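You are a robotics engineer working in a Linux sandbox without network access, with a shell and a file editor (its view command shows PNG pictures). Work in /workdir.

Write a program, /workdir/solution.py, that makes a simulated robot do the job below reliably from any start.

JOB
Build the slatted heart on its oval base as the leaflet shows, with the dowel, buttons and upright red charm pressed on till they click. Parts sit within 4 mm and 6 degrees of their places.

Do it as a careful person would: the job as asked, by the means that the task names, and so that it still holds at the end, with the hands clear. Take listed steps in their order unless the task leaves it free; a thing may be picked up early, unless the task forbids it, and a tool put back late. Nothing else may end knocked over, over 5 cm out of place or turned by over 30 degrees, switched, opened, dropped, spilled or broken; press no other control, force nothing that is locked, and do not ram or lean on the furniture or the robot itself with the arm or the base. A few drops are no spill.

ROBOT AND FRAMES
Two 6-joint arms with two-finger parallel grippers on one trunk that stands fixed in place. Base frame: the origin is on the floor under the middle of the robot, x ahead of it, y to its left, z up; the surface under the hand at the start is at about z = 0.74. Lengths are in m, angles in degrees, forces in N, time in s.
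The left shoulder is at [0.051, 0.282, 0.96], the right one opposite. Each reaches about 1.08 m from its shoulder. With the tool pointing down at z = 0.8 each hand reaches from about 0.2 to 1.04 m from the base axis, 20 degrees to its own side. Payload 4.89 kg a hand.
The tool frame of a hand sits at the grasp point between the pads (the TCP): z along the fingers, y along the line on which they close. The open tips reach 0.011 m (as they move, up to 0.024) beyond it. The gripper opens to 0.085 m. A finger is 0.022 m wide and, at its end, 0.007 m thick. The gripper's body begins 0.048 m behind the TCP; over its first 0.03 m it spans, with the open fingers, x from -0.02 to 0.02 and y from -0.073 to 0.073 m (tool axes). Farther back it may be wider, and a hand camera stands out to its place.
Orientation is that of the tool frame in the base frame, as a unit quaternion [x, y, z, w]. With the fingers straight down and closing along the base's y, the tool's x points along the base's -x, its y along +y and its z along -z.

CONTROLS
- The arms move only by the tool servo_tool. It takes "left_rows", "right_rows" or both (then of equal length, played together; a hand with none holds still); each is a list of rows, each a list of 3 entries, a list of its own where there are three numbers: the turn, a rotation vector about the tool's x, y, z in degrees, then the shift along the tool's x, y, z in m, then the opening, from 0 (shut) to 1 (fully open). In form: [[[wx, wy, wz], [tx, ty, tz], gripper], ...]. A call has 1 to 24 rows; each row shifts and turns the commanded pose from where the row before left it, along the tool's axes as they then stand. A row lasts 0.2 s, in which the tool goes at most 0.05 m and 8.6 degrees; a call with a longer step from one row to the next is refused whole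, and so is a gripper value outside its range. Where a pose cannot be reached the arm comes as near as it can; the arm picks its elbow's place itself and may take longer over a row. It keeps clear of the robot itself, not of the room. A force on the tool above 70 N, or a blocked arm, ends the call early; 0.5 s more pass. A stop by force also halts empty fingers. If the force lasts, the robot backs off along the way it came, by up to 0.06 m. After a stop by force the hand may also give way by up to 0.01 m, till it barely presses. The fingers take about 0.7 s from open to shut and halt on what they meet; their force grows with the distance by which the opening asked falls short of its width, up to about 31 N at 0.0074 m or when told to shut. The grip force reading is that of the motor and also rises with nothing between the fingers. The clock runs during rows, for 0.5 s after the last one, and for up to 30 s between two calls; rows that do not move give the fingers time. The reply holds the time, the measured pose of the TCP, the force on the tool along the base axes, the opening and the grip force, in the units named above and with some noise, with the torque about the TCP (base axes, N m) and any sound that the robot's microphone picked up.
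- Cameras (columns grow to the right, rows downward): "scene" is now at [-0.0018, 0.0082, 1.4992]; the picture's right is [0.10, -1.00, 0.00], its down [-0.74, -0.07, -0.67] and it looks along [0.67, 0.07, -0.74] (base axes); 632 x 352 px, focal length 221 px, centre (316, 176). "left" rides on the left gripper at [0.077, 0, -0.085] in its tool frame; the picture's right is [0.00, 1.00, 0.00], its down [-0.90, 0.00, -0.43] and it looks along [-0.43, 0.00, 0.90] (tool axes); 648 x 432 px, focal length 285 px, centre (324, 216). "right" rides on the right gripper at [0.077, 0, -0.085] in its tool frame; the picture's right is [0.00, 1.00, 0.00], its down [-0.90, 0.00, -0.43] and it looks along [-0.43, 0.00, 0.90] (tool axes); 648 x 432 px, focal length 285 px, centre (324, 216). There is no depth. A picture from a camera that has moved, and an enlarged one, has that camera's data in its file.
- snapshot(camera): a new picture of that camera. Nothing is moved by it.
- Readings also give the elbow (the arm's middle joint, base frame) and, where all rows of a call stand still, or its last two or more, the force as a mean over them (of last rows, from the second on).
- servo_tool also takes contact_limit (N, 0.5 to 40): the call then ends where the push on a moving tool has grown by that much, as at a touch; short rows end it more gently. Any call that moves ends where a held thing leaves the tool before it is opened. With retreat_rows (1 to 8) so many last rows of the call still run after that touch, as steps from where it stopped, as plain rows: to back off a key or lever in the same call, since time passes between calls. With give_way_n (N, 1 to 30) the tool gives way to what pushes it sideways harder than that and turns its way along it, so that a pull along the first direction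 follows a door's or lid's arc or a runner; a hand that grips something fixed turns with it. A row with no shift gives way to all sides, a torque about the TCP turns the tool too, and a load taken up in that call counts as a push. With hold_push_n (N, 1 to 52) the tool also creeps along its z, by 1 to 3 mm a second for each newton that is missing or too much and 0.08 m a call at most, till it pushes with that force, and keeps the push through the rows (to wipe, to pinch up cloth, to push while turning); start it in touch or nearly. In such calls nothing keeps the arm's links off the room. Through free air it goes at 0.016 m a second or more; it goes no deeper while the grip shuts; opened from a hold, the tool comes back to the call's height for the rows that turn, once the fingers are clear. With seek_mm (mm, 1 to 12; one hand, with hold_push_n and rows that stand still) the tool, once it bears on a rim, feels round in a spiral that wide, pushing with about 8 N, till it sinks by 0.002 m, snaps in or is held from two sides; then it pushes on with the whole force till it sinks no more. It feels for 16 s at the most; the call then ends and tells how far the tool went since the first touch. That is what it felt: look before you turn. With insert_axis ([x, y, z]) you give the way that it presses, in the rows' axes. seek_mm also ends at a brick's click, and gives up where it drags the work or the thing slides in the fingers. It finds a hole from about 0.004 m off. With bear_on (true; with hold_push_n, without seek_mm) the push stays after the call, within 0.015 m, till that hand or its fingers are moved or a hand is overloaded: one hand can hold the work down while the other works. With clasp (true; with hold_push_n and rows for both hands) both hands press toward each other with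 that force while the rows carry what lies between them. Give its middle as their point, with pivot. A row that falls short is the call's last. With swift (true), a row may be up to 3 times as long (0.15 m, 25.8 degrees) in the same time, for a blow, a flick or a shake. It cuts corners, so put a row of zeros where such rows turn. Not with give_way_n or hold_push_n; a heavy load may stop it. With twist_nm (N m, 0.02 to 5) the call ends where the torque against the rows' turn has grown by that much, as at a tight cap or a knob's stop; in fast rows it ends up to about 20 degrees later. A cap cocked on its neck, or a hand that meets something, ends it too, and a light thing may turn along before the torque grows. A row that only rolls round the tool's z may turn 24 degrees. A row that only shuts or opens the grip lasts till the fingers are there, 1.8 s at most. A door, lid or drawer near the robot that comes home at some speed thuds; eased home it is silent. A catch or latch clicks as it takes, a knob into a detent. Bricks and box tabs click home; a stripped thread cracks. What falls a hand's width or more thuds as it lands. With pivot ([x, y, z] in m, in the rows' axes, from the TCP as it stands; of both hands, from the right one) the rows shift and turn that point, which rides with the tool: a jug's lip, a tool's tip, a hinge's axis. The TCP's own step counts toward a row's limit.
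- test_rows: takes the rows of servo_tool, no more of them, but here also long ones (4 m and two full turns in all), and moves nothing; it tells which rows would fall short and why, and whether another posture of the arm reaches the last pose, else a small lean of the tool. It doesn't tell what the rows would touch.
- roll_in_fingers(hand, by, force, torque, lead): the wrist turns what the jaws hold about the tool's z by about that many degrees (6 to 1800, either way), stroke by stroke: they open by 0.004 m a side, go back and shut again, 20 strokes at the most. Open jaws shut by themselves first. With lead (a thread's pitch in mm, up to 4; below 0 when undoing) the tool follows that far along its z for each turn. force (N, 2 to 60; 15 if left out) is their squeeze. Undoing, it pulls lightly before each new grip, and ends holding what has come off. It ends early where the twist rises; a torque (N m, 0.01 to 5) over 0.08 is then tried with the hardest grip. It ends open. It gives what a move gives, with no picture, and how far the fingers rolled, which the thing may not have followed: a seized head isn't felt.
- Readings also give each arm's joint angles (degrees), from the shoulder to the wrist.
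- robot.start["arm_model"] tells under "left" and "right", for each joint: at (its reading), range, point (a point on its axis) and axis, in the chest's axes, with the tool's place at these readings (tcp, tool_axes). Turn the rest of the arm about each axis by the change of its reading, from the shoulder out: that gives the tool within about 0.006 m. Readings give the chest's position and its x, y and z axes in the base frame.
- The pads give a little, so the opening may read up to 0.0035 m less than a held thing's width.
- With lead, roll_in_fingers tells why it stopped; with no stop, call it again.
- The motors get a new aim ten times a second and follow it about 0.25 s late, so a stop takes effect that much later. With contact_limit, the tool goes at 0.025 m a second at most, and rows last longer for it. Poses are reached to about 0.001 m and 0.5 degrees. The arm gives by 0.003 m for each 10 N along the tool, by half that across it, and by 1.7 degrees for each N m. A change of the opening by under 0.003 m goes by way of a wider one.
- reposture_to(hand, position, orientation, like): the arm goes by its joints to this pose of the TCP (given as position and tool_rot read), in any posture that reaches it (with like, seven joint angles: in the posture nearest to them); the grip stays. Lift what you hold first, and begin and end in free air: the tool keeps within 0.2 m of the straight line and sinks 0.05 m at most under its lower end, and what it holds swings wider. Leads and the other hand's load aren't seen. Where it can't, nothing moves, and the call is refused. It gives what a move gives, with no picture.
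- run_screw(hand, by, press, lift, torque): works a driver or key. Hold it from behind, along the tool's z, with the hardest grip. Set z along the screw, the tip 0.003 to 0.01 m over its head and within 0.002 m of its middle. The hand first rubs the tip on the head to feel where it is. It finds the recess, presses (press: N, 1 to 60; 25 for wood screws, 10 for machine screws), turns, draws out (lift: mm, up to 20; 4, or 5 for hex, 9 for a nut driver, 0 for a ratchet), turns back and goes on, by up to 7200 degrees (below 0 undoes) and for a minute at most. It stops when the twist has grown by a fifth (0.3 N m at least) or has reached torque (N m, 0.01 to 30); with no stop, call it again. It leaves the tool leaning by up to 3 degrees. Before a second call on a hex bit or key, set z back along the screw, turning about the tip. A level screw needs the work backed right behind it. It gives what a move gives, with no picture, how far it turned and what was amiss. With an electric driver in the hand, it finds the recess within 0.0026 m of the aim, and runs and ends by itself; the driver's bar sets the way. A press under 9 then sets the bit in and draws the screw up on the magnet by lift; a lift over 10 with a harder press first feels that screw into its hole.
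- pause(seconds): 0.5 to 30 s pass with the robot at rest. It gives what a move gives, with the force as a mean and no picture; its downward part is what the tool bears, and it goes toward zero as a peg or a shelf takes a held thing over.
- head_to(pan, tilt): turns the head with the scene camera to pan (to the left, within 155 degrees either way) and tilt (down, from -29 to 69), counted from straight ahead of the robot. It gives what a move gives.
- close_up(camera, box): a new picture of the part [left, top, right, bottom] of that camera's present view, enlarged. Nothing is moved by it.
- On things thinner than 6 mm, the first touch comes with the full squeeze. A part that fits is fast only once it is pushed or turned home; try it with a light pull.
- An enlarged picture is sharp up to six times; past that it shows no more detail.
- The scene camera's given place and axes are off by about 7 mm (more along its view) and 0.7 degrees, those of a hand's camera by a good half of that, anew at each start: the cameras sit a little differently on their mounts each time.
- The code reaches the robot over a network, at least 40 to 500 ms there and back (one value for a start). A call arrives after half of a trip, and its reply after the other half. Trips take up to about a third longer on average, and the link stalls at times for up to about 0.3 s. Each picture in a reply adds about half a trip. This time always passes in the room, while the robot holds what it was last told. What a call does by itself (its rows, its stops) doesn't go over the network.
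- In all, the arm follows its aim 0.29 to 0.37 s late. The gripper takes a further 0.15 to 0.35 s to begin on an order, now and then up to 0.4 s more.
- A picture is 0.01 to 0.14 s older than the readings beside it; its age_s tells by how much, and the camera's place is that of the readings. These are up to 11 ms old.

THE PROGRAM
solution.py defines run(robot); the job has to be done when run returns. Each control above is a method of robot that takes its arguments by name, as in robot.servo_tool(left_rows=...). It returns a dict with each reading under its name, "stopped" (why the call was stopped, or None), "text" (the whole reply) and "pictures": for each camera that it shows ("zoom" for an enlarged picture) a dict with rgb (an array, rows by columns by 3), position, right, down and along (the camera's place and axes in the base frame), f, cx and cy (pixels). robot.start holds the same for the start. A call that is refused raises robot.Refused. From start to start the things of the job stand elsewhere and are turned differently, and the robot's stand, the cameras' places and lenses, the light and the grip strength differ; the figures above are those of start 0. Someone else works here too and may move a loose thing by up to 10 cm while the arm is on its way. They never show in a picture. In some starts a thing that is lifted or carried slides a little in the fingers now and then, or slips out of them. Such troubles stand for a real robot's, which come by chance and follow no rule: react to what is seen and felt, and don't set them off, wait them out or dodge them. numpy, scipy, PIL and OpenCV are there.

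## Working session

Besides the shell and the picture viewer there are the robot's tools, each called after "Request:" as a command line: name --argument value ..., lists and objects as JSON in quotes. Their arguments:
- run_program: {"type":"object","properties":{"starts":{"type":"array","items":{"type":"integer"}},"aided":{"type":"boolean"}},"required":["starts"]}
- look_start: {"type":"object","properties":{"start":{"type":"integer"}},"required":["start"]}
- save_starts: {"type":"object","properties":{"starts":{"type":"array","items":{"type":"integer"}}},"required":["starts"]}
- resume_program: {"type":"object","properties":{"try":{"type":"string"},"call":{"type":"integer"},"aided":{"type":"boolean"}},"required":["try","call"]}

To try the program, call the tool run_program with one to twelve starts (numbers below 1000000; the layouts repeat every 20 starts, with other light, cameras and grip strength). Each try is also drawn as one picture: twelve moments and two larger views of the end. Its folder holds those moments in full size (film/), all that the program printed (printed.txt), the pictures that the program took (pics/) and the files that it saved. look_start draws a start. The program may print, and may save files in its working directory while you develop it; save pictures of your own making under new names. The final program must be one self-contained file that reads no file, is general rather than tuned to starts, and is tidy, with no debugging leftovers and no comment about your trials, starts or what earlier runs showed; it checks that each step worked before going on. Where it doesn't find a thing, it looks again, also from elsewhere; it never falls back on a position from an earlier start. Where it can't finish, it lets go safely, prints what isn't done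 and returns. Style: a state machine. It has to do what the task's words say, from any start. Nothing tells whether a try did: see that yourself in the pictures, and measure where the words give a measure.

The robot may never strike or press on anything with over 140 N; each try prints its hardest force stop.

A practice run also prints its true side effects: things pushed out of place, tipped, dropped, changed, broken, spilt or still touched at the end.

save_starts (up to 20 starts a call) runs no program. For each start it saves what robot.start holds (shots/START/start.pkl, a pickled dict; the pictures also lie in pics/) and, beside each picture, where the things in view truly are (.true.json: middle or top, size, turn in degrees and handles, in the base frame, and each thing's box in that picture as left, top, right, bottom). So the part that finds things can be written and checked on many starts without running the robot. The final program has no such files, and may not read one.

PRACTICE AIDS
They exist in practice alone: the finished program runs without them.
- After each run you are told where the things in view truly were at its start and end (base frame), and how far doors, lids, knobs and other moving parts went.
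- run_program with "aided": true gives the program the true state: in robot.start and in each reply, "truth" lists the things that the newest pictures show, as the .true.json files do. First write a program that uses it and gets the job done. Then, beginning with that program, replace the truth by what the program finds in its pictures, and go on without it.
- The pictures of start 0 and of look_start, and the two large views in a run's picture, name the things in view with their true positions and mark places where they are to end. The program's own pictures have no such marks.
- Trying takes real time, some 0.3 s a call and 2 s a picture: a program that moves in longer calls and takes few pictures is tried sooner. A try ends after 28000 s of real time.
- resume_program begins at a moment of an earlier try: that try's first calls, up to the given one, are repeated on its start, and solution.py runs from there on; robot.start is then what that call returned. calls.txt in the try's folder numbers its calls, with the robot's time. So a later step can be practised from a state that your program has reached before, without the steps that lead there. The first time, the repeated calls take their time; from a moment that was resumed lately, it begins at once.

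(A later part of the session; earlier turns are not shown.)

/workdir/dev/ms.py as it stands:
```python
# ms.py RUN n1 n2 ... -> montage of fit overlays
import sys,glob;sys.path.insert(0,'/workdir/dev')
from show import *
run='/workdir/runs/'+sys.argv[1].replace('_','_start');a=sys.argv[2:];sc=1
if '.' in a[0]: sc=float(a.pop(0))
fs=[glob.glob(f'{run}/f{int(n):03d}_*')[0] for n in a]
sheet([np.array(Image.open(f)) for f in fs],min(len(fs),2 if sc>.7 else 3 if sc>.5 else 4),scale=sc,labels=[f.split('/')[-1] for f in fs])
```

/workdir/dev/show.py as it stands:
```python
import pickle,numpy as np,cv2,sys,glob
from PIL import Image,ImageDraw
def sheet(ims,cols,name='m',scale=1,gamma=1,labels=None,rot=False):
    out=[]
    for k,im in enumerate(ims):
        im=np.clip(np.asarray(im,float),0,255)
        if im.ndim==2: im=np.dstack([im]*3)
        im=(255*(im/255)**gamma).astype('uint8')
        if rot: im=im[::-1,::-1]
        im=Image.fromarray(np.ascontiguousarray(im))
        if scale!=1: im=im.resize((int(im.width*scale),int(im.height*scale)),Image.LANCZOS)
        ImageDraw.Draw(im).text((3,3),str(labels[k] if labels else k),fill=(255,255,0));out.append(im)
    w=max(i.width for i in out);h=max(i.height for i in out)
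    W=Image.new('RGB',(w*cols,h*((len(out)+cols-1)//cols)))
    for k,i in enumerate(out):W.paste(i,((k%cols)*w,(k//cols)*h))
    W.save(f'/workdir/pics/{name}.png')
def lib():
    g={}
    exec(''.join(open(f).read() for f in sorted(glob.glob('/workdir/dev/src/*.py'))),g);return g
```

```bash
cd /workdir; sed -n 280,312p dev/src/50_cell.py; sed -n 92,125p runs/056_start34/log.txt | cut -c1-200; ls runs/056_start34 | head -30; python3 dev/ms.py 056_34 0.6 31 32 33 34
```

```text
            raise Missing(host.kind, place(host.pose))
        self.scene.displace(host, whole.pose)

        mouth = seat.out(host.pose, seat.travel)
        view = arm.view(apply(mouth, seat.contacts), 45 if seat.kind in SLATS else 25)
        cover = self.cover(arm, view, view.depth(place(host.pose)) - 30)
        layers = [layer.moved(inverse(host.pose)) for layer in self.scene.shown(riders, [host])]
        close = fit([(view, layers, cover)], host.pose, (1, min(1, 2 * spread[1]), 0.01, 0.01, 0.01, 0.01), reach=1.2)
        if close.support > 0.4:
            self.scene.displace(host, close.pose)

    # Handling.

    def pick(self, arm, thing, options):
        """Takes a thing by one of the grips, which come with the strokes that are to follow."""
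        planner = self.planner(arm)
        untried = [option for option in options if option[0] not in self.shunned]

        def plan_for(*choices, like=None):
            return next(filter(None, (planner.fetch(thing, choice, like) for choice in choices)), None)

        plan = plan_for(untried, options)
        for _ in range(3):
            if not plan:
                break
            arm.opening = plan.stroke.gap
            self.go(arm, plan.stroke.joints)
            self.locate(arm, thing)
            plan = plan_for([option for option in options if option[0] is plan.grip], untried, options, like=arm.joints)
            if plan and np.abs(plan.stroke.joints - arm.joints).max() < 17:
                return self.grasp(arm, plan)
        raise Trouble(f"the {thing.kind.name} cannot be gripped like that where it lies")

  fit30 #217 locate s0.88 d [-6.5  -1.72 -0.   -0.    0.   -0.14] at [547.7  58.9 740. ]
   #222 t386.0 r n9 p [558.4  57.4 955. ] F [-0.2, -0.2, 0.2] g 0.0819    | o [ 379.8  399.8 1189.7]
   gap 58.0 -> 0.0679
  fit31 #229 locate s0.55 d [ 9.9   5.79 -0.    0.   -0.   -2.07] at [646.5 288.8 753. ]
  fit32 #233 examine s1.00 d [-1.76 -0.63  2.73  2.07  0.84  0.24] at [649.2 297.8 768.4]
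   #240 t414.2 l n12 p [630.2 300.9 787.9] F [0.0, -0.7, -0.2] g 0.0723    | o [558.5  57.4 955.2]
Could not pick the next part up: the white slat is not where it was.
== recover step 5 #243 t418.5 cpu19
== choose step 5 #246 t423.8 cpu20
== fetch step 5 #246 t423.8 cpu20
  fit33 #249 locate s0.64 d [ 6.35  1.5   0.    0.    0.   -2.02] at [645.6 288.8 753. ]
  fit34 #253 examine s0.99 d [ 1.18 -0.79  5.31 -2.59  2.63  0.36] at [642.7 287.5 768.3]
   #260 t446.6 l n12 p [624.7 290.4 786.8] F [-0.4, 0.8, 0.2] g 0.0723    | o [558.5  57.4 955.2]
Could not pick the next part up: the white slat is not where it was.
== recover step 5 #263 t451.0 cpu23
== choose step 5 #266 t455.9 cpu24
== fetch step 5 #266 t455.9 cpu24
  fit35 #269 locate s0.53 d [ 6.43  1.31  0.    0.   -0.   -2.06] at [645.9 289.6 753. ]
  fit36 #273 examine s0.98 d [-1.47 -0.49  2.31  1.75  0.68  0.18] at [649.2 297.7 767.9]
   #276 t474.3 l n11 p [630.1 298.  783.1] F [0.1, 0.7, -0.4] g 0.0727    | o [558.5  57.4 955.2]
Could not pick the next part up: the white slat is not where it was.
== recover step 5 #279 t478.5 cpu27
== choose step 5 #282 t483.9 cpu27
== fetch step 5 #282 t483.9 cpu27
  fit37 #285 locate s0.72 d [ 0.13 -0.1  -0.    0.    0.   -0.01] at [649.1 297.6 767.9]
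  fit38 #289 examine s0.98 d [-1.85 -1.11  6.84 -2.21 -2.8  -0.43] at [649.1 297.6 768.4]
   #295 t505.0 l n12 p [630.9 300.7 783.3] F [-0.9, 0.3, -0.5] g 0.0725    | o [558.5  57.4 955.2]
Could not pick the next part up: the white slat is not where it was.
== recover step 5 #298 t509.4 cpu30
== choose step 5 #301 t515.0 cpu30
== fetch step 5 #301 t515.0 cpu31
  fit39 #304 locate s0.53 d [ 5.7   2.25  0.   -0.   -0.   -2.07] at [646.2 289.1 753. ]
  fit40 #308 examine s0.96 d [-2.54 -0.92  3.34  2.33  0.98  0.31] at [649.3 299.5 766.6]
   #311 t532.6 l n12 p [631.1 301.8 787.2] F [0.4, 0.1, 0.2] g 0.0723    | o [558.5  57.4 955.2]
calls.txt
f001_locate.jpg
f002_measure_hold.jpg
f003_measure_host.jpg
f004_measure_host.jpg
f005_misfit.jpg
f006_locate.jpg
f007_examine.jpg
f008_locate.jpg
f009_measure_hold.jpg
f010_measure_host.jpg
f011_measure_host.jpg
f012_misfit.jpg
f013_locate.jpg
f014_measure_hold.jpg
f015_measure_hold.jpg
f016_measure_host.jpg
f017_measure_host.jpg
f018_misfit.jpg
f019_locate.jpg
f020_measure_hold.jpg
f021_measure_host.jpg
f022_measure_host.jpg
f023_misfit.jpg
f024_locate.jpg
f025_locate.jpg
f026_measure_hold.jpg
f027_measure_host.jpg
f028_measure_host.jpg
f029_misfit.jpg
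```

View /workdir/pics/m.png

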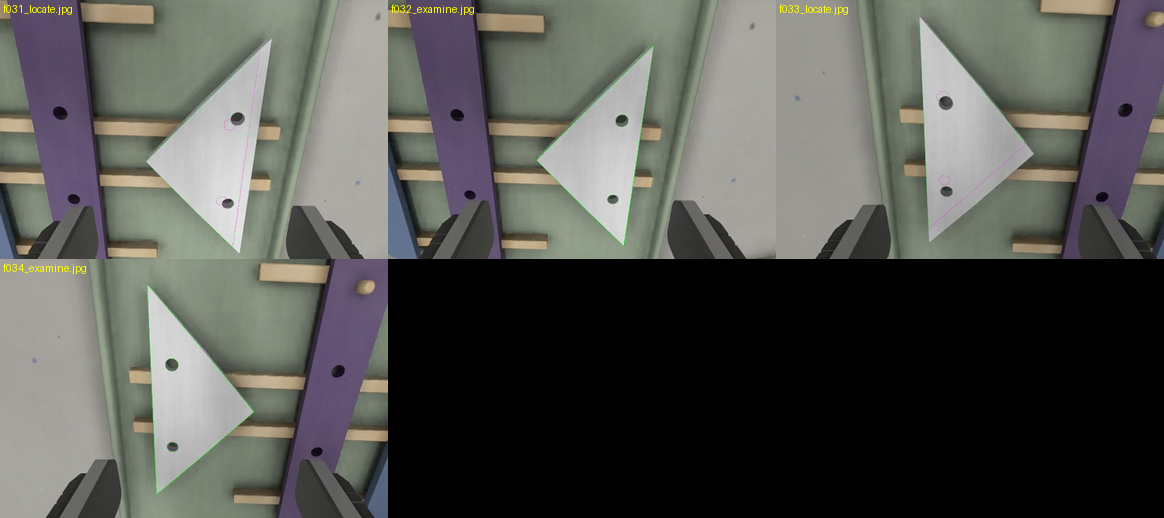

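```bash
cd /workdir; ls runs/056_start34 | grep -v "^f0\|^v0"; ls runs | grep -E "start(14|34|54|74)$"; cat dev/inj3.py; sed -n 1,30p runs/056_start34/log.txt | cut -c1-200; ls shots | head -50
```

```text
calls.txt
film
film.png
log.txt
pics
printed.txt
solution.py
states.pkl
043_start14
053_start74
054_start74
056_start34
# ---- injected faults: every slat is let go once while it is carried
import random
INJ=dict(done=set(random.sample(SLATS,3)),armed=False,flip=random.random()<.67)
_mv=Cell.move
def mv(self,arm,joints):
    if arm.held in SLATS and arm.held not in INJ['done'] and INJ.get('mounting'):
        INJ['done'].add(arm.held);INJ['armed']=arm
    try: return _mv(self,arm,joints)
    finally: INJ['armed']=False
Cell.move=mv
_fo=Arm.follow
def fo(self,poses,still=0,**o):
    poses=list(poses)
    if INJ['armed'] is self and len(poses)>3:
        INJ['armed']=False;k=int(len(poses)*.7*random.random()**2)
        if k: _fo(self,poses[:k])
        print('INJECT drop',self.held.name,k,len(poses),place(self.pose).round())
        self.opening=self.held_gap+6;_fo(self,poses[k:k+4],still=2);self.opening=0;_fo(self,[],still=1)
        return 'it left the tool'
    return _fo(self,poses,still,**o)
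Arm.follow=fo
_mo=Job.mount
def mo(self):
    INJ['mounting']=True
    try: return _mo(self)
    finally: INJ['mounting']=False
Job.mount=mo
_lf=Cell.lies_face_down
def lf(self,t):
    r=_lf(self,t)
    if INJ['flip']: INJ['flip']=False;print('INJECT flip');return True
    return r
Cell.lies_face_down=lf
== calibrate step 0 #0 t0.0 cpu0
== survey step 0 #34 t39.6 cpu2
== choose step 0 #42 t50.4 cpu6
== fetch step 0 #42 t50.4 cpu6
  fit1 #46 locate s0.82 d [ 1.34  2.09  0.    0.   -0.    5.93] at [ 650.4 -389.2  745. ]
   #50 t69.3 r n5 p [ 650.  -373.8  839. ] F [0.1, 0.0, 0.3] g 0.0214    | o [ 379.8  400.  1189.8]
   gap 0.0 -> 0.0099
== mount step 0 #53 t73.5 cpu6
  fit2 #56 measure_hold s0.99 d [ 0.    0.01 -0.16 -0.06  0.   -0.  ] at [586.2   1.8 877.9]
  fit3 #57 measure_host s0.75 d [-4.69  2.82 -0.   -0.07 -0.01 -2.17] at [580.    2.7 740. ]
  fit4 #58 measure_host s0.82 d [ 0.16  0.25  0.   -0.    0.   -0.  ] at [580.1   3.  740. ]
   #60 t88.5 r n15 p [587.  -10.1 843.6] F [-0.4, 0.4, 0.3] g 0.0099    | o [ 379.8  400.  1189.8]
   #61 t89.7 r n2 p [586.9 -10.  840.8] F [0.0, 0.1, 0.2] g 0.0099    | o [ 379.8  400.  1189.8]
   #63 t93.2 r n5 p [587.1 -10.5 839. ] F [-0.6, -0.7, 3.5] g 0.0099 snap   | o [ 379.7  400.  1189.8]
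== check step 0 #66 t97.0 cpu7
  fit5 #67 misfit s0.99 d [ 0.1  -0.91  0.62  0.05 -0.06  0.15] at [580.6   2.3 745.6]
misfit [0.6 0.2]
== choose step 1 #67 t97.0 cpu7
== arrange step 1 #67 t97.0 cpu7
  fit6 #71 locate s0.34 d [ 0.22 -0.42  0.    0.   -0.   -3.94] at [580.5   2.8 740. ]
  fit7 #75 examine s0.93 d [-0.37  3.72  8.33 -0.03 -0.06 -0.07] at [580.8   9.1 752.4]
   #79 t122.2 l n5 p [580.    8.1 948.6] F [-0.3, -0.2, 0.4] g 0.0212    | o [ 379.8 -399.9 1187.1]
   gap 0.0 -> 0.0099
   #89 t136.9 l n9 p [546.2  48.4 948. ] F [0.0, 0.5, -3.1] g 0.0099  STOP row 5 (  | o [ 379.8 -399.9 1187.1]
== choose step 1 #92 t140.8 cpu12
== fetch step 1 #92 t140.8 cpu12
  fit8 #96 locate s0.99 d [-0.67  4.99  0.   -0.   -0.   -0.  ] at [ 345.2 -157.4  740. ]
   #99 t157.2 r n11 p [ 351.7 -161.1  767.4] F [0.1, 0.1, -1.2] g 0.0402    | o [ 379.9  400.6 1187.8]
   gap 19.0 -> 0.0294
== mount step 1 #102 t161.5 cpu13
0
1
10
11
12
13
14
15
16
17
18
19
2
20
21
22
23
24
25
26
27
28
29
3
30
31
32
33
34
35
36
37
38
39
4
40
41
42
43
44
45
46
47
48
49
5
50
51
52
53
```

```bash
cd /workdir; cat dev/src/35_parts.py; cat dev/off.py
```

```text
# ------------------------------------------------------------------ the parts
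# A part's z axis points away from the face that it lies on; y is its "up" in the heart.

@dataclass(eq=False)
class Grip:
    """The tool's pose in a part's frame, the width between the pads there, and a penalty."""
    pose: np.ndarray
    width: float
    cost: float = 0.0


def grip(tip, side, tilt, width, cost=0.0, offset=0.0):
    """A grip with the shut fingertips at a point, the pads slid sideways by the offset."""
    return Grip(downward(tip, side, tilt) @ shift(offset, 0, -fingertip(width)), width, cost)


def low_grips(y, width, sides, leans, above=1.3, x=0.0, cost=0.0):
    """Grips whose fingertips end this far above the face that the part lies on;
    each lean is a tilt with an offset."""
    return [grip((x, y, above + (10 - offset * np.sign(tilt)) * np.sin(np.radians(abs(tilt)))), side, tilt, width,
                 cost + abs(tilt) / 5 + abs(offset) / 2, offset)
            for side in sides for tilt, offset in leans]


def tilted(*tilts):
    return [(tilt, 0) for tilt in tilts]


def turning_grips(y, width):
    """Slanted grips with which a small part is laid over from one rest to the next."""
    return [grip((0, y, 4.8), 90 * way, tilt * way, width) for tilt in (45, 135) for way in (1, -1)]


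def tipped(angle, height, middle):
    """A way to rest: turned about x, with a point of the part's axis at this height."""
    return shift(0, 0, height) @ turn(X, -angle) @ shift(0, 0, -middle)


@dataclass(eq=False)
class Kind:
    """How a kind of thing looks, what room it takes, how it can be held and how it can rest
    on a level face. The first rest is the proper one. Spare grips serve only to lay it elsewhere;
    the face is what shows reliably when it lies aslant."""
    name: str
    colour: str
    layers: list
    bulk: list
    grips: list = ()
    period: float = 360.0
    count: int = 1
    rests: tuple = (np.eye(4),)
    turning_grips: list = ()
    spare_grips: list = ()
    face: list = ()

    @property
    def round(self):
        return self.period < 45

    def headings(self, rest, step):
        """The headings, this far apart, in which it looks different in a rest."""
        if abs(self.rests[rest][2, 2]) < 0.9:
            return np.arange(0, 360, step)
        return np.arange(0, self.period, self.period if self.round else step)

    @property
    def spins(self):
        """The turns about z that leave it looking the same."""
        return [turn(Z, angle) for angle in np.arange(0, 360, self.period)]


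@dataclass(eq=False)
class Thing:
    kind: Kind
    pose: np.ndarray
    quality: float = 1.0
    handled: int = 0

    @property
    def middle(self):
        return apply(self.pose, place(self.kind.bulk[0].pose))

    @property
    def rest(self):
        """The number of the rest that it is nearest to."""
        return int(np.argmin([abs(rest[2, 2] - self.pose[2, 2]) for rest in self.kind.rests]))

    def boxes(self):
        return [piece.moved(self.pose) for piece in self.kind.bulk]

    def layers(self, counts=True):
        return [layer.moved(self.pose, counts) for layer in self.kind.layers]


def rims(*rings):
    return Layer([Wire(np.vstack([sides_of(ring) for ring in rings]))])


def square(half, z):
    return at_height(rectangle((-half, half), (-half, half)), z)


def oval(inset, z):
    return at_height(circle(1, count=64) * (87.7 - inset, 63.5 - inset), z)


def lump(*rings):
    return Lump(np.vstack(rings))


def peg(x, y, bottom, top):
    return turned([(2.95, bottom), (2.95, top - 1.4), (1.7, top)], x, y, count=16)


def slat(name, right_half, pieces, held, spare, extras=()):
    """A slat, its origin between the holes. Held lists the places (x, lowest y, highest y)
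    where the pads can span it; between the rails they can reach past its back. Spare lists
    more values of x at which it is as wide as at the last of those places."""
    holes = rims(*(at_height(circle(3.6, x, count=20), SLAT) for x in (-PEG_X, PEG_X)))
    grips = []
    for x, *span in held:
        across = np.mean(span), np.ptp(span), (0, 180)
        grips += low_grips(*across, [(0, offset) for offset in ((0,) if x else (0, -2, 2, -4, 4))], -DEEP_GRIP, x, abs(x) / 12)
        grips += low_grips(*across, tilted(-12, 12), -DEEP_GRIP, x, 2 + abs(x) / 12)
        grips += [] if x else low_grips(*across, SHALLOW_LEANS, 0.8, cost=SHALLOW_COST)
    spare_grips = [grip for x in spare for side in (-1, 1) for above, cost in ((-DEEP_GRIP, 15), (0.8, SHALLOW_COST + 15))
                   for grip in low_grips(*across, tilted(0, -12, 12), above, side * x, cost + x / 4)]
    whole, face = ([Layer([Prism(mirrored(right_half), bottom, SLAT)]), holes, *extras] for bottom in (0, SLAT - 0.1))
    return Kind(f"{name} slat", name, whole, [box((-half, half), span, (0, SLAT)) for half, span in pieces],
                grips, spare_grips=spare_grips, face=face)


SLAT, FRAME_DEPTH, PEG_LENGTH, PEG_X, CHARM_X = 6.0, 18.0, 14.0, 27.0, 70.0
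DEEP_GRIP, SHALLOW_COST = 4.0, 25.0
SMALL_PART_LEANS = ((0, 0), (0, 4), (0, -4), (0, 6), (0, -6), (12, 0), (-12, 0), (12, 4), (-12, -4), (22, 4), (-22, -4), (-28, -6))
SHALLOW_LEANS = ((0, 0), (8, 4), (-8, -4), (18, 6), (-18, -6))
PEG_ROWS = (-60.4, -26.5, 12.5, 56.4)
DOWEL_LENGTH, BEAD_HEIGHT = 199.0, 23.0

BASE = Kind("oval base", "black",
            [Layer([lump(oval(0, 0), oval(0, 6.9), oval(2.6, 9.5)), lump(oval(6.4, 8), oval(6.4, 16.3), oval(9.2, 19))]),
             rims(square(7.25, 18.5))],
            [box((-x, x), (-y, y), (0, 19), 3) for x, y in ((88, 24), (80, 41), (66, 55), (42, 64))], period=180)
ROD = Layer([lump(square(4.85, 20), square(4.85, 150)),
             lump(square(4.85, 150), square(4.85, 197.7), square(3.5, DOWEL_LENGTH)),
             lump(square(10.75, 14.5), square(10.75, 18.3), square(8.9, 20.2))])
DOWEL = Kind("dowel", "black", [Layer([lump(square(5.7, 0), square(6.85, 2), square(6.85, 14.5)), *ROD.shapes])],
             [box((-5, 5), (-5, 5), (20, DOWEL_LENGTH)), box((-11, 11), (-11, 11), (0, 20))],
             [grip((0, 0, 75), 0, tilt, 10, cost, -3) for tilt, cost in ((-45, 0), (-55, 2), (-39, 2), (-68, 6))],
             period=90, rests=(tipped(92, 8, 100),))
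STAND = Kind("base with its dowel", "black", [BASE.layers[0], ROD.moved(shift(0, 0, 5))],
             BASE.bulk + [piece.moved(shift(0, 0, 5)) for piece in DOWEL.bulk],
             [grip((0, 0, 172), side, tilt, 10, abs(tilt) / 15) for side in (0, 90) for tilt in (0, -20, -40)], period=180)
BEAD = Kind("bead", "wood",
            [Layer([turned([(np.sqrt(15 ** 2 - z ** 2), 11.5 + z) for z in np.linspace(-11.5, 11.5, 9)])]),
             rims(at_height(circle(7.5), BEAD_HEIGHT))],
            [box((-14.5, 14.5), (-14.5, 14.5), (0, BEAD_HEIGHT), 10)],
            [Grip(downward((0, 0, 11.5), 0, tilt) @ shift(4 * np.sign(tilt), 0, -17.5), 29, cost)
             for tilt, cost in ((56, 0), (-40, 1), (-48, 2), (64, 3))],
            period=15, count=3, rests=(np.eye(4), tipped(60, 15, 11.5), tipped(90, 15, 11.5)))
FRAME = Kind("frame", "wood",
             [Layer([Prism(mirrored([(0, -45.3), (20.1, -45.3), (20.1, -70.3), (33.9, -70.3),
                                     (33.9, 70.3), (20.1, 70.3), (20.1, 14.6), (0, 14.6)]), 0, FRAME_DEPTH)]),
              Layer([peg(x, y, FRAME_DEPTH, FRAME_DEPTH + PEG_LENGTH) for x in (-PEG_X, PEG_X) for y in PEG_ROWS])],
             [box((-34, 34), (-70.5, 70.5), (0, FRAME_DEPTH))]
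             + [box((x - 3, x + 3), (-63.5, 59.5), (FRAME_DEPTH, FRAME_DEPTH + PEG_LENGTH)) for x in (-PEG_X, PEG_X)],
             low_grips(-10, 68, (-90,), tilted(0, 12, 24, -12), 3) + low_grips(-10, 68, (90,), tilted(0, -12), 3))
BLACK = slat("black", [(102.6, -19.3), *circle(50.2, 52, -17, 10, 128, 13), (12.6, 15), (6, 7.6), (0, -1)],
             [(103, (-19.5, 10)), (88, (10, 33))], [(0, -19.3, 13.5), (-52, -19.3, 33.2), (52, -19.3, 33.2)], (44, 52, 60))
PURPLE = slat("purple", [(99.3, -15.3), (103, 0), (103.8, 15.4)], [(104, (-15.5, 15.5))],
              [(x, -15.3, 15.4) for x in (0, -44, 44)], (15, 30, 44, 58, 72, 86), [Layer([peg(CHARM_X, 0, SLAT, PEG_LENGTH)])])
BLUE = slat("blue", [(75.6, -13.7), (87.1, 0), (96.1, 14)], [(96, (-14, 14))],
            [(x, -13.7, 14) for x in (0, -44, 44)], (15, 30, 44, 55, 66))
WHITE = slat("white", [(0, -49.1), (67.3, 11.5)], [(67, (-9, 11.5)), (44, (-29, -9)), (22, (-49, -29))],
             [(0, -49.1, 11.5)], (7,))
BUTTON = Kind("button", "wood",
              [Layer([turned([(7.97, 0), (7.97, 8.7), (7.45, 10.3), (6.83, 11.4), (5.5, 12.3), (3, 12.9)])])],
              [box((-8, 8), (-8, 8), (0, 13), 5)],
              low_grips(0, 16, (0,), SMALL_PART_LEANS, 2), period=15, count=8,
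              rests=(np.eye(4), tipped(90, 8, 6.5), tipped(180, 6.5, 6.5)), turning_grips=turning_grips(-0.8, 16))
CHARM = Kind("charm", "red",
             [Layer([Prism(mirrored([(0, -14.7), (1.2, -14.3), *circle(8.5, 8.4, 6.5, -42, 150, 14), (0, 9)]), 0, 13)])],
             [box((-17, 17), (-2, 15), (0, 13), 5), box((-9, 9), (-15, 0), (0, 13), 5)],
             low_grips(0.2, 29.7, (0, 180), SMALL_PART_LEANS, 3) + low_grips(6.5, 34, (-90, 90), SMALL_PART_LEANS, 3, cost=8),
             rests=(np.eye(4), tipped(90, 15, 6.5), tipped(180, 6.5, 6.5)), turning_grips=turning_grips(6.2, 34))
HOLDER = Kind("dowel holder", "wood", [Layer([lump(square(19.8, 0), square(19.8, 12.3))])],
              [box((-20, 20), (-20, 20), (0, 12.5))], period=90)
WALL_SPANS = ([(span, (-160, 160), (0, 17)) for span in ((-140, -134), (134, 140))]
              + [((-140, 140), span, (0, 17)) for span in ((-160, -154), (154, 160))])
TRAY = Kind("tray", "green", [Layer([lump(*(at_height(rectangle((inset - 140, 140 - inset), (inset - 160, 160 - inset)), z)
                                        for inset, z in ((0.2, 1), (0.2, 14), (1, 16), (3, 17))))])],
            [box((-140, 140), (-160, 160), (0, 5))] + [box(*spans) for spans in WALL_SPANS], period=180, count=2)
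TRAY_WALLS = [Layer([block(np.array(x) * 0.997, np.array(y) * 0.997, (10, 16))]) for x, y, _ in WALL_SPANS]
RAIL_SPANS = [((x - 4, x + 4), (-145, 145 if abs(x) < 50 else 80), (5, 13)) for x in (-75, -17, 17, 75)]
RAILS = Kind("rails", "wood", [Layer([block(*spans) for spans in RAIL_SPANS])], [box(*spans) for spans in RAIL_SPANS])
LEAFLET = Kind("leaflet", "white", [Layer([Lump([(x, y, z) for x in (-210, 210) for y, z in ((-95, 0), (58, 265))])])],
               [Box(shift(0, -18, 132) @ turn(X, -30), (214, 6, 156)), box((-214, 214), (-95, 100), (0, 8)),
                box((-214, 214), (0, 100), (0, 160))])
SLATS = (WHITE, BLUE, PURPLE, BLACK)
SMALL_PARTS = (CHARM, BEAD, BUTTON)
PARTS = (BASE, FRAME, *SLATS, *SMALL_PARTS)
OTHER_FACE = shift(0, 0, SLAT) @ turn(Y, 180)
PEG_ENDS = Layer([peg(x, 0, SLAT, PEG_LENGTH) for x in (-PEG_X, PEG_X)])


@dataclass(eq=False)
class Seat:
    """Where a part belongs on its host. It comes in against its own axis and is engaged
    for the last stretch of the travel; the force is the push that it takes to get there."""
    kind: Kind
    host: Kind
    pose: np.ndarray
    axis: np.ndarray
    travel: float
    force: float = 0.0
    clicks: bool = False

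    @property
    def in_front(self):
        return self.host in (FRAME, PURPLE)

    @property
    def contacts(self):
        """The points of the part that meet the host first."""
        if self.kind in SLATS:
            return [(-PEG_X, 0, 0), (PEG_X, 0, 0)]
        return [(0, -45, 9) if self.kind is FRAME else (0, 0, 0)]

    def out(self, host_pose, distance):
        """The part's pose at this distance before its seat."""
        return host_pose @ self.pose @ shift(distance * self.axis)


FRAME_SEAT = Seat(FRAME, STAND, shift(0, 9, 214) @ turn(X, 90), Y, 35)
LEAFLET_ORDER = [
    Seat(DOWEL, BASE, shift(0, 0, 5), Z, 14, 9, clicks=True),
    *(Seat(BEAD, STAND, shift(0, 0, 25.6 + k * BEAD_HEIGHT), Z, 178.4 - k * BEAD_HEIGHT) for k in range(3)),
    FRAME_SEAT,
    *(Seat(kind, FRAME, shift(0, y, FRAME_DEPTH), Z, PEG_LENGTH, 2.5) for kind, y in zip(SLATS, PEG_ROWS)),
    *(Seat(BUTTON, FRAME, shift(x, y, FRAME_DEPTH + SLAT), Z, 8, 6, clicks=True)
      for y in PEG_ROWS[::-1] for x in (-PEG_X, PEG_X)),
    Seat(CHARM, PURPLE, shift(CHARM_X, 0, SLAT), Z, 8, 6, clicks=True)]
STEADYING_GRIPS = [Grip(shift(0, y, FRAME_DEPTH - 2 - 10 * np.cos(np.radians(lean))) @ turn(X, 90 - lean)
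                        @ turn(Z, side) @ shift(0, 0, -fingertip(68)), 68, cost)
                   for y, lean, cost in ((-12, 35, 0), (-12, 45, 1), (0, 25, 3), (33, 16, 8)) for side in (90, -90)]


def finished_heart(stand):
    """All parts in their places on a stand with this pose."""
    things = [Thing(STAND, stand)]
    for seat in LEAFLET_ORDER[1:]:
        host = next(thing for thing in things if thing.kind is seat.host)
        things.append(Thing(seat.kind, host.pose @ seat.pose))
    return things


import sys;sys.path.insert(0,'/workdir/dev')
from show import *
import glob as _g,time,json
exec(''.join(open(f).read() for f in sorted(_g.glob('/workdir/dev/src/*.py'))))
np.set_printoptions(precision=2,suppress=True,linewidth=200)
def mkview(d,mount=None):
    v=View(dict(rgb=d['rgb'],f=d['f'],cx=d['centre'][0]+.5,cy=d['centre'][1]+.5),d['tool'],NOMINAL_MOUNT if mount is None else mount,d['gap'])
    if mount is None: v.camera=d['camera']
    return v
def load(f): return pickle.load(open(f,'rb'))
def overlay(view,layers,pose,cover=None,gamma=.7,up=1):
    im=(255*(view.rgb/255)**gamma).astype('uint8')
    if up!=1: im=cv2.resize(im,None,fx=up,fy=up,interpolation=cv2.INTER_CUBIC)
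    P,N=outline_samples(view,layers,pose,cover)
    if len(P):
        px=view.project(apply(pose,P));m,c=nearest_edges(cv2.GaussianBlur(view.rgb,(0,0),.9),px,N,3)
        for p,mm,cc in zip((px+.5)*up-.5,m,c):
            im[min(int(round(p[1])),im.shape[0]-1),min(int(round(p[0])),im.shape[1]-1)]=(0,255,0) if abs(mm)<1 and cc>4 else (255,0,255)
    return im
def sight(run,n):
    d=load(f'{rdir(run)}/v{n:03d}.pkl');v=mkview(d['view']);L=[]
    for shapes,pose,counts in d['layers']:
        S=[]
        for cls,dd in shapes: o=object.__new__(globals()[cls]);o.__dict__.update(dd);S.append(o)
        L.append(Layer(S,pose,counts))
    cover=None if d['cover'] is None else np.unpackbits(d['cover']).reshape(2*v.size[1],-1)*255
    return v,L,cover,d
KINDS={k.name:k for k in(*PARTS,HOLDER,DOWEL,STAND,*globals().get('ODD_KINDS',()))}
def state(run,k):
    d=load(f'{rdir(run)}/states.pkl')[k];q=d['scene'];s=Scene([Thing(TRAY,p) for p in q['trays']],q['leaflet'],q.get('edge',q['trays'][0][0,3]-208));s.dowel_in_holder=q['dih']
    s.loose=[Thing(KINDS[n],p,k) for n,p,k in q['loose']];s.built=[Thing(KINDS[n],p) for n,p in q['built']]
    return s,d
def rdir(run): return '/workdir/runs/'+run.replace('_','_start')
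def first(run,step,k=0):
    L=load(rdir(run)+'/states.pkl');return state(run,[j for j,d in enumerate(L) if d['step']==step][k])
def listing(s): return [(t.kind.name[:6],place(t.pose).round().astype(int).tolist(),round(heading(t.pose)),t.rest) for t in s.loose]
def survey_looks(run,n=4):
    d=load(rdir(run)+'/states.pkl')[0];out=[]
    for f in [f for f in sorted(glob.glob(rdir(run)+'/pics/*.png')) if f.endswith(('left.png','right.png')) and '000_' not in f][:n]:
        j=json.load(open(f[:-3]+'json'));j['rgb']=np.array(Image.open(f).convert('RGB'));h=f.split('_')[-1][:-4]
        cam=shift(1000*np.array(j['position']));cam[:3,:3]=Rotation.from_matrix(np.array([j['right'],j['down'],j['along']]).T).as_matrix()
        v=View(j,cam@inverse(NOMINAL_MOUNT),d['arms'][h]['mount'],85);out.append((v,gripper_cover(v)))
    return out

def picview(run,name,hand,mount):
    f=f'{rdir(run)}/pics/{name}.png';j=json.load(open(f[:-3]+'json'));j['rgb']=np.array(Image.open(f).convert('RGB'))
    cam=shift(1000*np.array(j['position']));cam[:3,:3]=Rotation.from_matrix(np.array([j['right'],j['down'],j['along']]).T).as_matrix()
    return View(j,cam@inverse(NOMINAL_MOUNT),mount,85)
```

```bash
cd /workdir; cat dev/src/40_arm.py; sed -n 1,240p dev/src/30_vision.py
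```

```text
# ----------------------------------------------------------- moving an arm

FELL_SHORT = "the arm fell short of its aim"


class Arm:
    """One arm with its gripper and camera. It remembers the pose that it was last told."""

    def __init__(self, link, hand):
        self.link, self.hand = link, hand
        self.aim = self.pose
        self.opening = min(self.gap, FULL_GAP)
        self.mount = NOMINAL_MOUNT
        self.held, self.hold, self.width, self.held_gap = None, None, None, None

    def reading(self, name):
        return self.link.last[f"{self.hand}_{name}"]

    @property
    def pose(self):
        pose = shift(1000 * np.array(self.reading("position")))
        pose[:3, :3] = Rotation.from_quat(self.reading("tool_rot")).as_matrix()
        return pose

    @property
    def joints(self):
        return np.delete(self.reading("joint angles"), 2)

    @property
    def gap(self):
        return 1000 * self.reading("finger_gap")

    @property
    def force(self):
        return np.array(self.link.last.get(f"{self.hand}_mean force") or self.reading("wrist_force"))

    def balls(self):
        load = [outline_of(Thing(self.held, self.pose @ self.hold))] if self.held else []
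        return np.vstack([arm_balls(self.hand, self.joints, self.gap), *load])

    def follow(self, poses, still=0, **options):
        """Plays the poses as rows; returns why the robot stopped early, or None."""
        poses = list(poses)
        poses += [poses[-1] if poses else self.aim] * still
        for first in range(0, len(poses), 24):
            rows = []
            for pose in poses[first:first + 24]:
                step = difference(self.aim, pose)
                rows.append([step[3:].round(5).tolist(), (step[:3] / 1000).round(7).tolist(),
                             float(self.opening / FULL_GAP)])
                self.aim = pose
            reply = self.link.call("servo_tool", **{f"{self.hand}_rows": rows}, **options)
            astray = difference(self.aim, self.pose)
            fell_short = length(astray[:3]) > 15 or length(astray[3:]) > 6
            if fell_short or "hold_push_n" in options or "give_way_n" in options:
                self.aim = self.pose
            if reply["stopped"] or fell_short:
                return reply["stopped"] or FELL_SHORT
        return None

    def slide(self, goal, step=45.0, still=0, **options):
        return self.follow(straight(self.aim, goal, step), still, **options)

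    def lift(self, rise, step=30.0):
        return self.slide(shift(0, 0, rise) @ self.aim, step)

    def set_gap(self, gap):
        """Opens no wider than the forearm leaves room for: else the arm would swing to another posture."""
        while gap > self.gap + 9 and room_to_itself(*forward(self.hand, self.joints), hand_balls(gap))[0] < -3:
            gap -= 4
        self.opening = float(np.clip(gap, 0, FULL_GAP))
        self.follow([], still=1)

    def settle(self, goal, within=0.4, free=None):
        """Corrects the pose by the readings; the direction named free does not count."""
        for _ in range(4):
            miss = place(goal) - place(self.pose)
            if free is not None:
                miss -= free * (miss @ free)
            if length(miss) < within and length(difference(self.pose, goal)[3:]) < 0.5:
                break
            self.aim = self.pose
            self.slide(goal, still=1)
        self.aim = self.pose

    def feel(self, goal, limit, step):
        """Creeps toward the goal till something pushes back; returns how far it fell short."""
        ahead = unit(place(goal) - place(self.aim))
        self.slide(goal, step, contact_limit=limit)
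        return (place(goal) - place(self.pose)) @ ahead

    def seek(self, outward):
        """Bears on what is ahead and feels round for the way in; then yields till nothing is strained."""
        self.follow([], still=3, hold_push_n=8, seek_mm=3, insert_axis=(-outward @ self.aim[:3, :3]).tolist())
        if length(self.force) > 3.5:
            self.follow([], still=8, give_way_n=1.5)

    def press(self, outward, force):
        """Pushes on in small steps till something clicks or holds with this force."""
        clicks = self.link.clicks
        for _ in range(12):
            self.slide(shift(-1.3 * outward) @ self.aim, 1, still=3)
            if self.link.clicks > clicks or self.force @ outward > force:
                break

    def take(self, kind, hold, grip):
        """Notes what the fingers have shut on; they centre it and square it up."""
        nearest = min((hold @ spin for spin in kind.spins),
                      key=lambda pose: length(difference(pose, inverse(grip.pose))[3:]))
        slip = difference(np.eye(4), nearest @ grip.pose) * (1, 0, 1, 0, 1, 0)
        self.held, self.hold = kind, nudge(slip) @ inverse(grip.pose)
        self.width, self.held_gap = grip.width, self.gap

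    def travel(self, path):
        """Goes through the postures; returns why the robot stopped early, or None."""
        path = [path[0], *(posture for a, b in zip(path, path[1:]) for posture in legs(a, b)[1:])]
        rows = []
        for start, end in zip(path, path[1:]):
            if start[4] * end[4] < 0:
                stopped, rows = self.follow(rows, still=1) or self.swing_wrist(end), []
                if stopped:
                    return stopped
                continue
            joints = between([start, end], 0.5)
            poses, last = forward(self.hand, joints)[0], 0
            for k in range(1, len(joints)):
                step = difference(poses[last], poses[k])
                far = length(step[:3]) > 36 or length(step[3:]) > 6.5 or np.abs(joints[k] - joints[last]).max() > 9
                if far or k == len(joints) - 1:
                    rows += straight(rows[-1] if rows else self.aim, poses[k], 48, 8.4)
                    last = k
        return self.follow(rows, still=1)

    def swing_wrist(self, joints):
        """Takes the wrist through its straight position, which rows cannot do."""
        pose = forward(self.hand, joints)[0][0]
        reply = self.link.call(
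            "reposture_to", hand=self.hand, position=(place(pose) / 1000).tolist(),
            orientation=Rotation.from_matrix(pose[:3, :3]).as_quat().tolist(),
            like=np.insert(joints, 2, 0).tolist())
        self.aim = self.pose if reply["stopped"] else pose
        return reply["stopped"]

    def view(self, points=None, border=0.0):
        """A picture from the hand's camera, enlarged to the points if there are any."""
        if points is None:
            picture = self.link.picture("snapshot", self.hand, camera=self.hand)
        else:
            window = window_around(self.pose @ self.mount, self.link.lens[self.hand], points, border)
            picture = self.link.picture("close_up", "zoom", camera=self.hand, box=window)
        axes = np.array([picture["right"], picture["down"], picture["along"]]).T
        tool = self.pose
        tool[:3, :3] = Rotation.from_matrix(axes).as_matrix() @ NOMINAL_MOUNT[:3, :3].T
        return View(picture, tool, self.mount, self.gap)

    def calibrate(self):
        """Finds how the camera sits on the hand from the look of its own fingers."""
        sights = []
        for gap in (17, 50, FULL_GAP):
            self.set_gap(gap)
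            self.follow([], still=1)
            view = self.view(apply(self.pose, [(11, -50, -25), (11, 50, -25), (11, 0, 26), (10, 0, -54)]), 9)
            view.camera = NOMINAL_MOUNT
            sights.append((view, gripper_edges(view.gap), None))
        best = max((fit(sights, shift(depth * NOMINAL_MOUNT[:3, 2]), (5, 5, 5, 0.4, 0.4, 0.4), search=8)
                    for depth in (-7, -2, 2, 7)), key=lambda found: found.support)
        if best.support > 0.75:
            self.mount = inverse(best.pose) @ NOMINAL_MOUNT
        return best.support > 0.75


class Link:
    """The connection to the robot: its newest readings, and how many joints it has heard
    snap shut and not pop open again."""

    def __init__(self, robot):
        self.robot, self.last, self.clicks = robot, robot.start, 0
        self.lens = {hand: robot.start["pictures"][hand] for hand in HANDS}
        self.arms = {hand: Arm(self, hand) for hand in HANDS}

    def call(self, control, **arguments):
        self.last = self.ask(control, arguments)
        if self.last["stopped"]:
            for arm in self.arms.values():
                arm.aim = arm.pose
        return self.last

    def picture(self, control, name, **arguments):
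        return self.ask(control, arguments)["pictures"][name]

    def ask(self, control, arguments):
        try:
            reply = getattr(self.robot, control)(**arguments)
        except self.robot.Refused as refusal:
            raise Trouble(f"{control} was refused: {refusal}") from refusal
        heard = str(reply.get("heard", ""))
        self.clicks += heard.count("snap") - heard.count("pop")
        return reply


# ------------------------------------------------------------------ pictures

def window_around(camera, lens, points, border):
    """The part [left, top, right, bottom] of a camera's picture that shows the points."""
    size = np.array(lens["rgb"].shape[1::-1])
    seen = apply(inverse(camera), np.reshape(points, (-1, 3)))
    depth = np.maximum(seen[:, 2:], 40)
    pixels = (lens["cx"], lens["cy"]) + lens["f"] * seen[:, :2] / depth
    low = np.clip((pixels - lens["f"] * border / depth).min(0), 0, size)
    high = np.clip((pixels + lens["f"] * border / depth).max(0), 0, size)
    half = size / 2 * np.clip(((high - low) / size).max(), 1 / 6, 1)
    middle = np.clip((low + high) / 2, half, size - half)
    return [int(round(edge)) for edge in (*(middle - half), *(middle + half))]


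class View:
    """A picture with the pose of the tool whose camera took it."""

    def __init__(self, picture, tool, mount, gap):
        self.rgb = np.asarray(picture["rgb"], np.float32)
        self.size = np.array(self.rgb.shape[1::-1])
        self.f, self.centre = picture["f"], np.array([picture["cx"], picture["cy"]]) - 0.5
        self.tool, self.camera, self.gap = tool, tool @ mount, gap

    def cropped(self, low, high):
        """The same camera with another frame; it has no picture."""
        part = copy.copy(self)
        part.rgb, part.size, part.centre = None, high - low, self.centre - low
        return part

    def depth(self, points):
        return (points - place(self.camera)) @ self.camera[:3, 2]

    def project(self, points):
        seen = (points - place(self.camera)) @ self.camera[:3, :3]
        return self.centre + self.f * seen[..., :2] / np.maximum(seen[..., 2:], 10)

    def on_level(self, pixels, height):
        """Where the pixels' rays meet a level plane."""
        slopes = (np.asarray(pixels, float) - self.centre) / self.f
        rays = np.concatenate([slopes, np.ones_like(slopes[..., :1])], -1) @ self.camera[:3, :3].T
        return place(self.camera) + rays * (height - self.camera[2, 3]) / rays[..., 2:]


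def draw(view, layers, pose):
    """A map of which layer shows where, at twice the picture's size, and each layer's edges."""
    canvas = np.zeros(2 * view.size[::-1], np.uint8)
    edges = []
    for number, layer in enumerate(layers, 1):
        def project(points, world=pose @ layer.pose):
            return np.clip(16 * view.project(apply(world, points)) + 4, -3e5, 3e5).round().astype(np.int32)
        found = np.vstack([shape.draw(canvas, project, number) for shape in layer.shapes])
        edges.append(apply(layer.pose, found))
    return canvas, edges


def draw_balls(view, balls, canvas):
    scale = len(canvas) / view.size[1]
    for pixel, depth, radius in zip(view.project(balls[:, :3]), view.depth(balls[:, :3]), balls[:, 3]):
        if depth > radius + 10 and np.abs(pixel).max() < 5000:
            centre = tuple(int(v) for v in pixel * scale)
            cv2.circle(canvas, centre, int(scale * view.f * radius / depth), 255, -1)
    return canvas


def gripper_cover(view):
    """Where the camera's own gripper hides the scene, at twice the picture's size."""
    tip, shapes = fingertip(view.gap), [block((-14, 14), (-30, 30), (-80, -47))]
    for side in (-1, 1):
        pad = side * (view.gap / 2 + np.array([-0.6, 7.7, 14.0]))
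        shapes += [block((-11.6, 11.6), pad[:2], (tip - 39, tip + 0.6)),
                   block((-9, 9), pad[1:], (tip - 42, tip - 2.5))]
    canvas = draw(view, [Layer(shapes)], view.tool)[0] * np.uint8(255)
    balls = hand_balls(view.gap)
    balls = balls[balls[:, 0] < 30] + (0, 0, 0, 1.5)
    return draw_balls(view, np.c_[apply(view.tool, balls[:, :3]), balls[:, 3]], canvas)


def gripper_edges(gap):
    """The edges of the pads and the palm that the hand's own camera sees."""
    pad = np.array([[(-11, 0, -35), (-11, 0, -6)], [(-6, 0, 0), (6, 0, 0)],
                    [(10.4, 1, -2.7), (10.4, 5.5, -2.7)], [(11, 6.6, -34), (11, 6.6, -14)],
                    [(11, 1.5, -34), (11, 1.5, -5)], [(11, 2.5, -37.5), (11, 5.5, -37.5)],
                    [(-11, 0.5, -37.4), (-11, 2.5, -37.4)]]) + (0, gap / 2 + 0.08, fingertip(gap))
    palm = np.array([[(10.17, 8.5, -48.6), (10.17, 15.5, -48.6)]])
    edges = np.vstack([pad, palm]) if gap > 40 else pad
    return [Layer([Wire(np.vstack([edges, edges * (1, -1, 1)]))])]


def pick_out(image, pixels):
    """The image's values at these places."""
    where = np.ascontiguousarray(pixels, np.float32).reshape(len(pixels), -1, 2)
    values = cv2.remap(image, where, None, cv2.INTER_LINEAR, borderMode=cv2.BORDER_REPLICATE)
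    return values.reshape(np.shape(pixels)[:-1] + image.shape[2:])


def outline_samples(view, layers, pose, cover):
    """Points of the model on outlines that show in the picture, with their normals there."""
    canvas, edges = draw(view, layers, pose)
    if cover is not None:
        canvas = np.maximum(canvas, cover)
    points, normals = [np.zeros((0, 3))], [np.zeros((0, 2))]
    for number, (layer, ends) in enumerate(zip(layers, edges), 1):
        ends = ends[(view.depth(apply(pose, ends)) > 30).all(1)]
        if not layer.counts or not len(ends):
            continue
        along = np.diff(view.project(apply(pose, ends)), axis=1)[:, 0]
        marks = np.r_[0, np.cumsum(length(along))]
        steps = np.arange(1.5, marks[-1], 3.0)
        edge = np.searchsorted(marks, steps) - 1
        share = (steps - marks[edge]) / (marks[edge + 1] - marks[edge])
        point = ends[edge, 0] + share[:, None] * (ends[edge, 1] - ends[edge, 0])
        normal = unit(along[edge])[:, ::-1] * (1, -1)
        pixel = view.project(apply(pose, point))
        inside = ((pixel > 3) & (pixel < view.size - 4)).all(1)
        point, normal, pixel = point[inside], normal[inside], pixel[inside]
        near, far = (canvas[tuple((2 * pixel + 1 + side * normal).astype(int).T[::-1])] for side in (-2, 2))
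        shows = (np.maximum(near, far) == number) & (near != far)
        if isinstance(layer.shapes[0], Wire):
            shows = np.maximum(near, far) < number
        points.append(point[shows])
        normals.append((normal * np.where(far > near, -1, 1)[:, None])[shows])
    return np.vstack(points), np.vstack(normals)


def best_offset(view, pixels, normals, radius):
    """The shift in the picture that lays the outline best on edges; hue counts more than shade."""
    step = max(1.0, radius / 14)
    blurred = cv2.GaussianBlur(3 * view.rgb - 2.2 * view.rgb.mean(2, keepdims=True), (0, 0), step)
    thin = max(1, len(pixels) // 200)
    ticks = np.arange(-radius, radius + 0.1, step)
    offsets = np.array(list(itertools.product(ticks, ticks)))
    spots = pixels[::thin, None] + offsets
    across = step * normals[::thin, None]
    contrast = length(pick_out(blurred, spots + across) - pick_out(blurred, spots - across))
    worth = np.sqrt(np.minimum(contrast, 60)).mean(0)
    return offsets[np.argmax(worth * (1 - 0.1 * (length(offsets) / radius) ** 2))]


def nearest_edges(image, pixels, normals, radius):
    """How far along each normal the likeliest edge lies, and its contrast."""
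    ticks = np.arange(-np.ceil(radius) - 2, np.ceil(radius) + 3)
    spots = pixels[:, None] + ticks[:, None] * normals[:, None]
    sideways = 1.5 * normals[:, None, ::-1] * (1, -1)
    profile = sum(pick_out(image, spots + k * sideways) for k in (-1, 0, 1)) / 3
    slope = length(profile[:, 2:] - profile[:, :-2])
    before, peak, after = slope[:, :-2], slope[:, 1:-1], slope[:, 2:]
    worth = np.sqrt(peak) * ((peak >= before) & (peak > after)) * np.exp(-0.7 * (ticks[2:-2] / radius) ** 2)
    best = np.arange(len(pixels)), worth.argmax(1)
    fine = (after - before)[best] / np.maximum(2 * (2 * peak - before - after)[best], 1e-6)
    found = worth[best] > 0
    return ticks[2:-2][best[1]] + np.where(found, fine, 0), peak[best] * found


@dataclass
class Fit:
    pose: np.ndarray
    support: float
    doubt: np.ndarray


def fit(sights, guess, spread, search=0.0, reach=1.5):
    """Moves a model till its outlines lie on the edges in some pictures.

    Each sight is (view, layers, cover). The spread says how far the pose may be from the
    guess, along and about the model's own axes. The result's support is the share of the
    outline that lies on edges, its doubt the remaining uncertainty along the same axes.
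    """
    images = [cv2.GaussianBlur(view.rgb, (0, 0), 0.9) for view, _, _ in sights]
    stiffness = np.diag(1 / np.maximum(np.asarray(spread, float), 1e-3) ** 2)
    pose, result = guess, Fit(guess, 0.0, np.asarray(spread, float))
    rounds = [None] * (search > 0) + [reach, reach, reach / 2, reach / 2, 0.45, 0.3, 0.3]
    for radius in rounds:
        rows, misses, contrasts, limits = [], [], [], []
        for (view, layers, cover), image in zip(sights, images):
            points, normals = outline_samples(view, layers, pose, cover)
            if len(points) < 12:
                continue
            world = apply(pose, points)
            pixels, scale = view.project(world), view.f / view.depth(world)
            limit = max(2.0, (radius or search) * np.median(scale))
            if radius is None:
                miss = normals @ best_offset(view, pixels, normals, limit)
                contrast, limit = np.full(len(miss), 20.0), 1000.0
            else:
                miss, contrast = nearest_edges(image, pixels, normals, limit)
            outward = np.c_[normals, -(normals * (pixels - view.centre)).sum(1) / view.f] * scale[:, None]
            outward = outward @ view.camera[:3, :3].T @ pose[:3, :3]
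            rows.append(np.c_[outward, np.radians(np.cross(points, outward))])
            misses.append(miss)
            contrasts.append(contrast)
            limits.append(np.full(len(miss), limit))
        if not rows:
            return Fit(guess, 0.0, result.doubt)
        rows = np.vstack(rows)
        miss, contrast, limit = map(np.concatenate, (misses, contrasts, limits))
        step = np.zeros(6)
        for tolerance in (1.0, 0.6, 0.4, 0.3):
            weight = np.clip((contrast - 2) / 12, 0, 1) / (1 + ((miss - rows @ step) / (tolerance * limit)) ** 2) ** 2
            weight *= 0.5 / np.minimum(limit / 2, 4)
            normal_matrix = rows.T @ (rows * weight[:, None]) + stiffness
            step = np.linalg.solve(normal_matrix, rows.T @ (weight * miss) - stiffness @ difference(guess, pose))
        pose = pose @ nudge(step)
        on_edge = (contrast > 4) & (np.abs(miss - rows @ step) < 0.6 * limit)
        result = Fit(pose, float(on_edge.mean()), np.sqrt(np.diag(np.linalg.inv(normal_matrix))))
    return result


def better(plain, unusual):
    """Of two fits, the unusual one only if it is clearly the better."""
    return unusual if unusual.support > plain.support + 0.1 else plain


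def best_fit(sights, guesses, spread, search):
    """The best fit from any of the guesses; the search narrows while the support is poor."""
    fits = [fit(sights, guess, spread, search) for guess in guesses]
    for radius in (search / 3, 0.0):
        best = max(fits, key=lambda found: found.support)
        if best.support > 0.8 or not search:
            break
        fits += [fit(sights, guess, spread, radius) for guess in (best.pose, guesses[0])]
    return max(fits, key=lambda found: found.support)


def shows_hole(view, point):
    """Whether a level face is much darker at this point than round it."""
    middle, ring = (pick_out(view.rgb, view.project(point + at_height(circle(radius), 0))).mean() for radius in (1.3, 5))
    return middle < 0.72 * ring


def is_plain(view, slat, x):
    """Whether a slat in this pose has its own hue all round this point of its middle line."""
    def hues(points):
        return np.log(pick_out(view.rgb, view.project(apply(slat, points))) + 3) @ (1, 1, -2)

    own = np.median(hues(np.linspace((-55, 0, 6), (55, 0, 6), 40)))
    disc = np.vstack([at_height(circle(radius, x, count=16), 10) for radius in (1.5, 3.5, 5.5)])
    return (np.abs(hues(disc) - own) > 0.5).mean() < 0.05
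```

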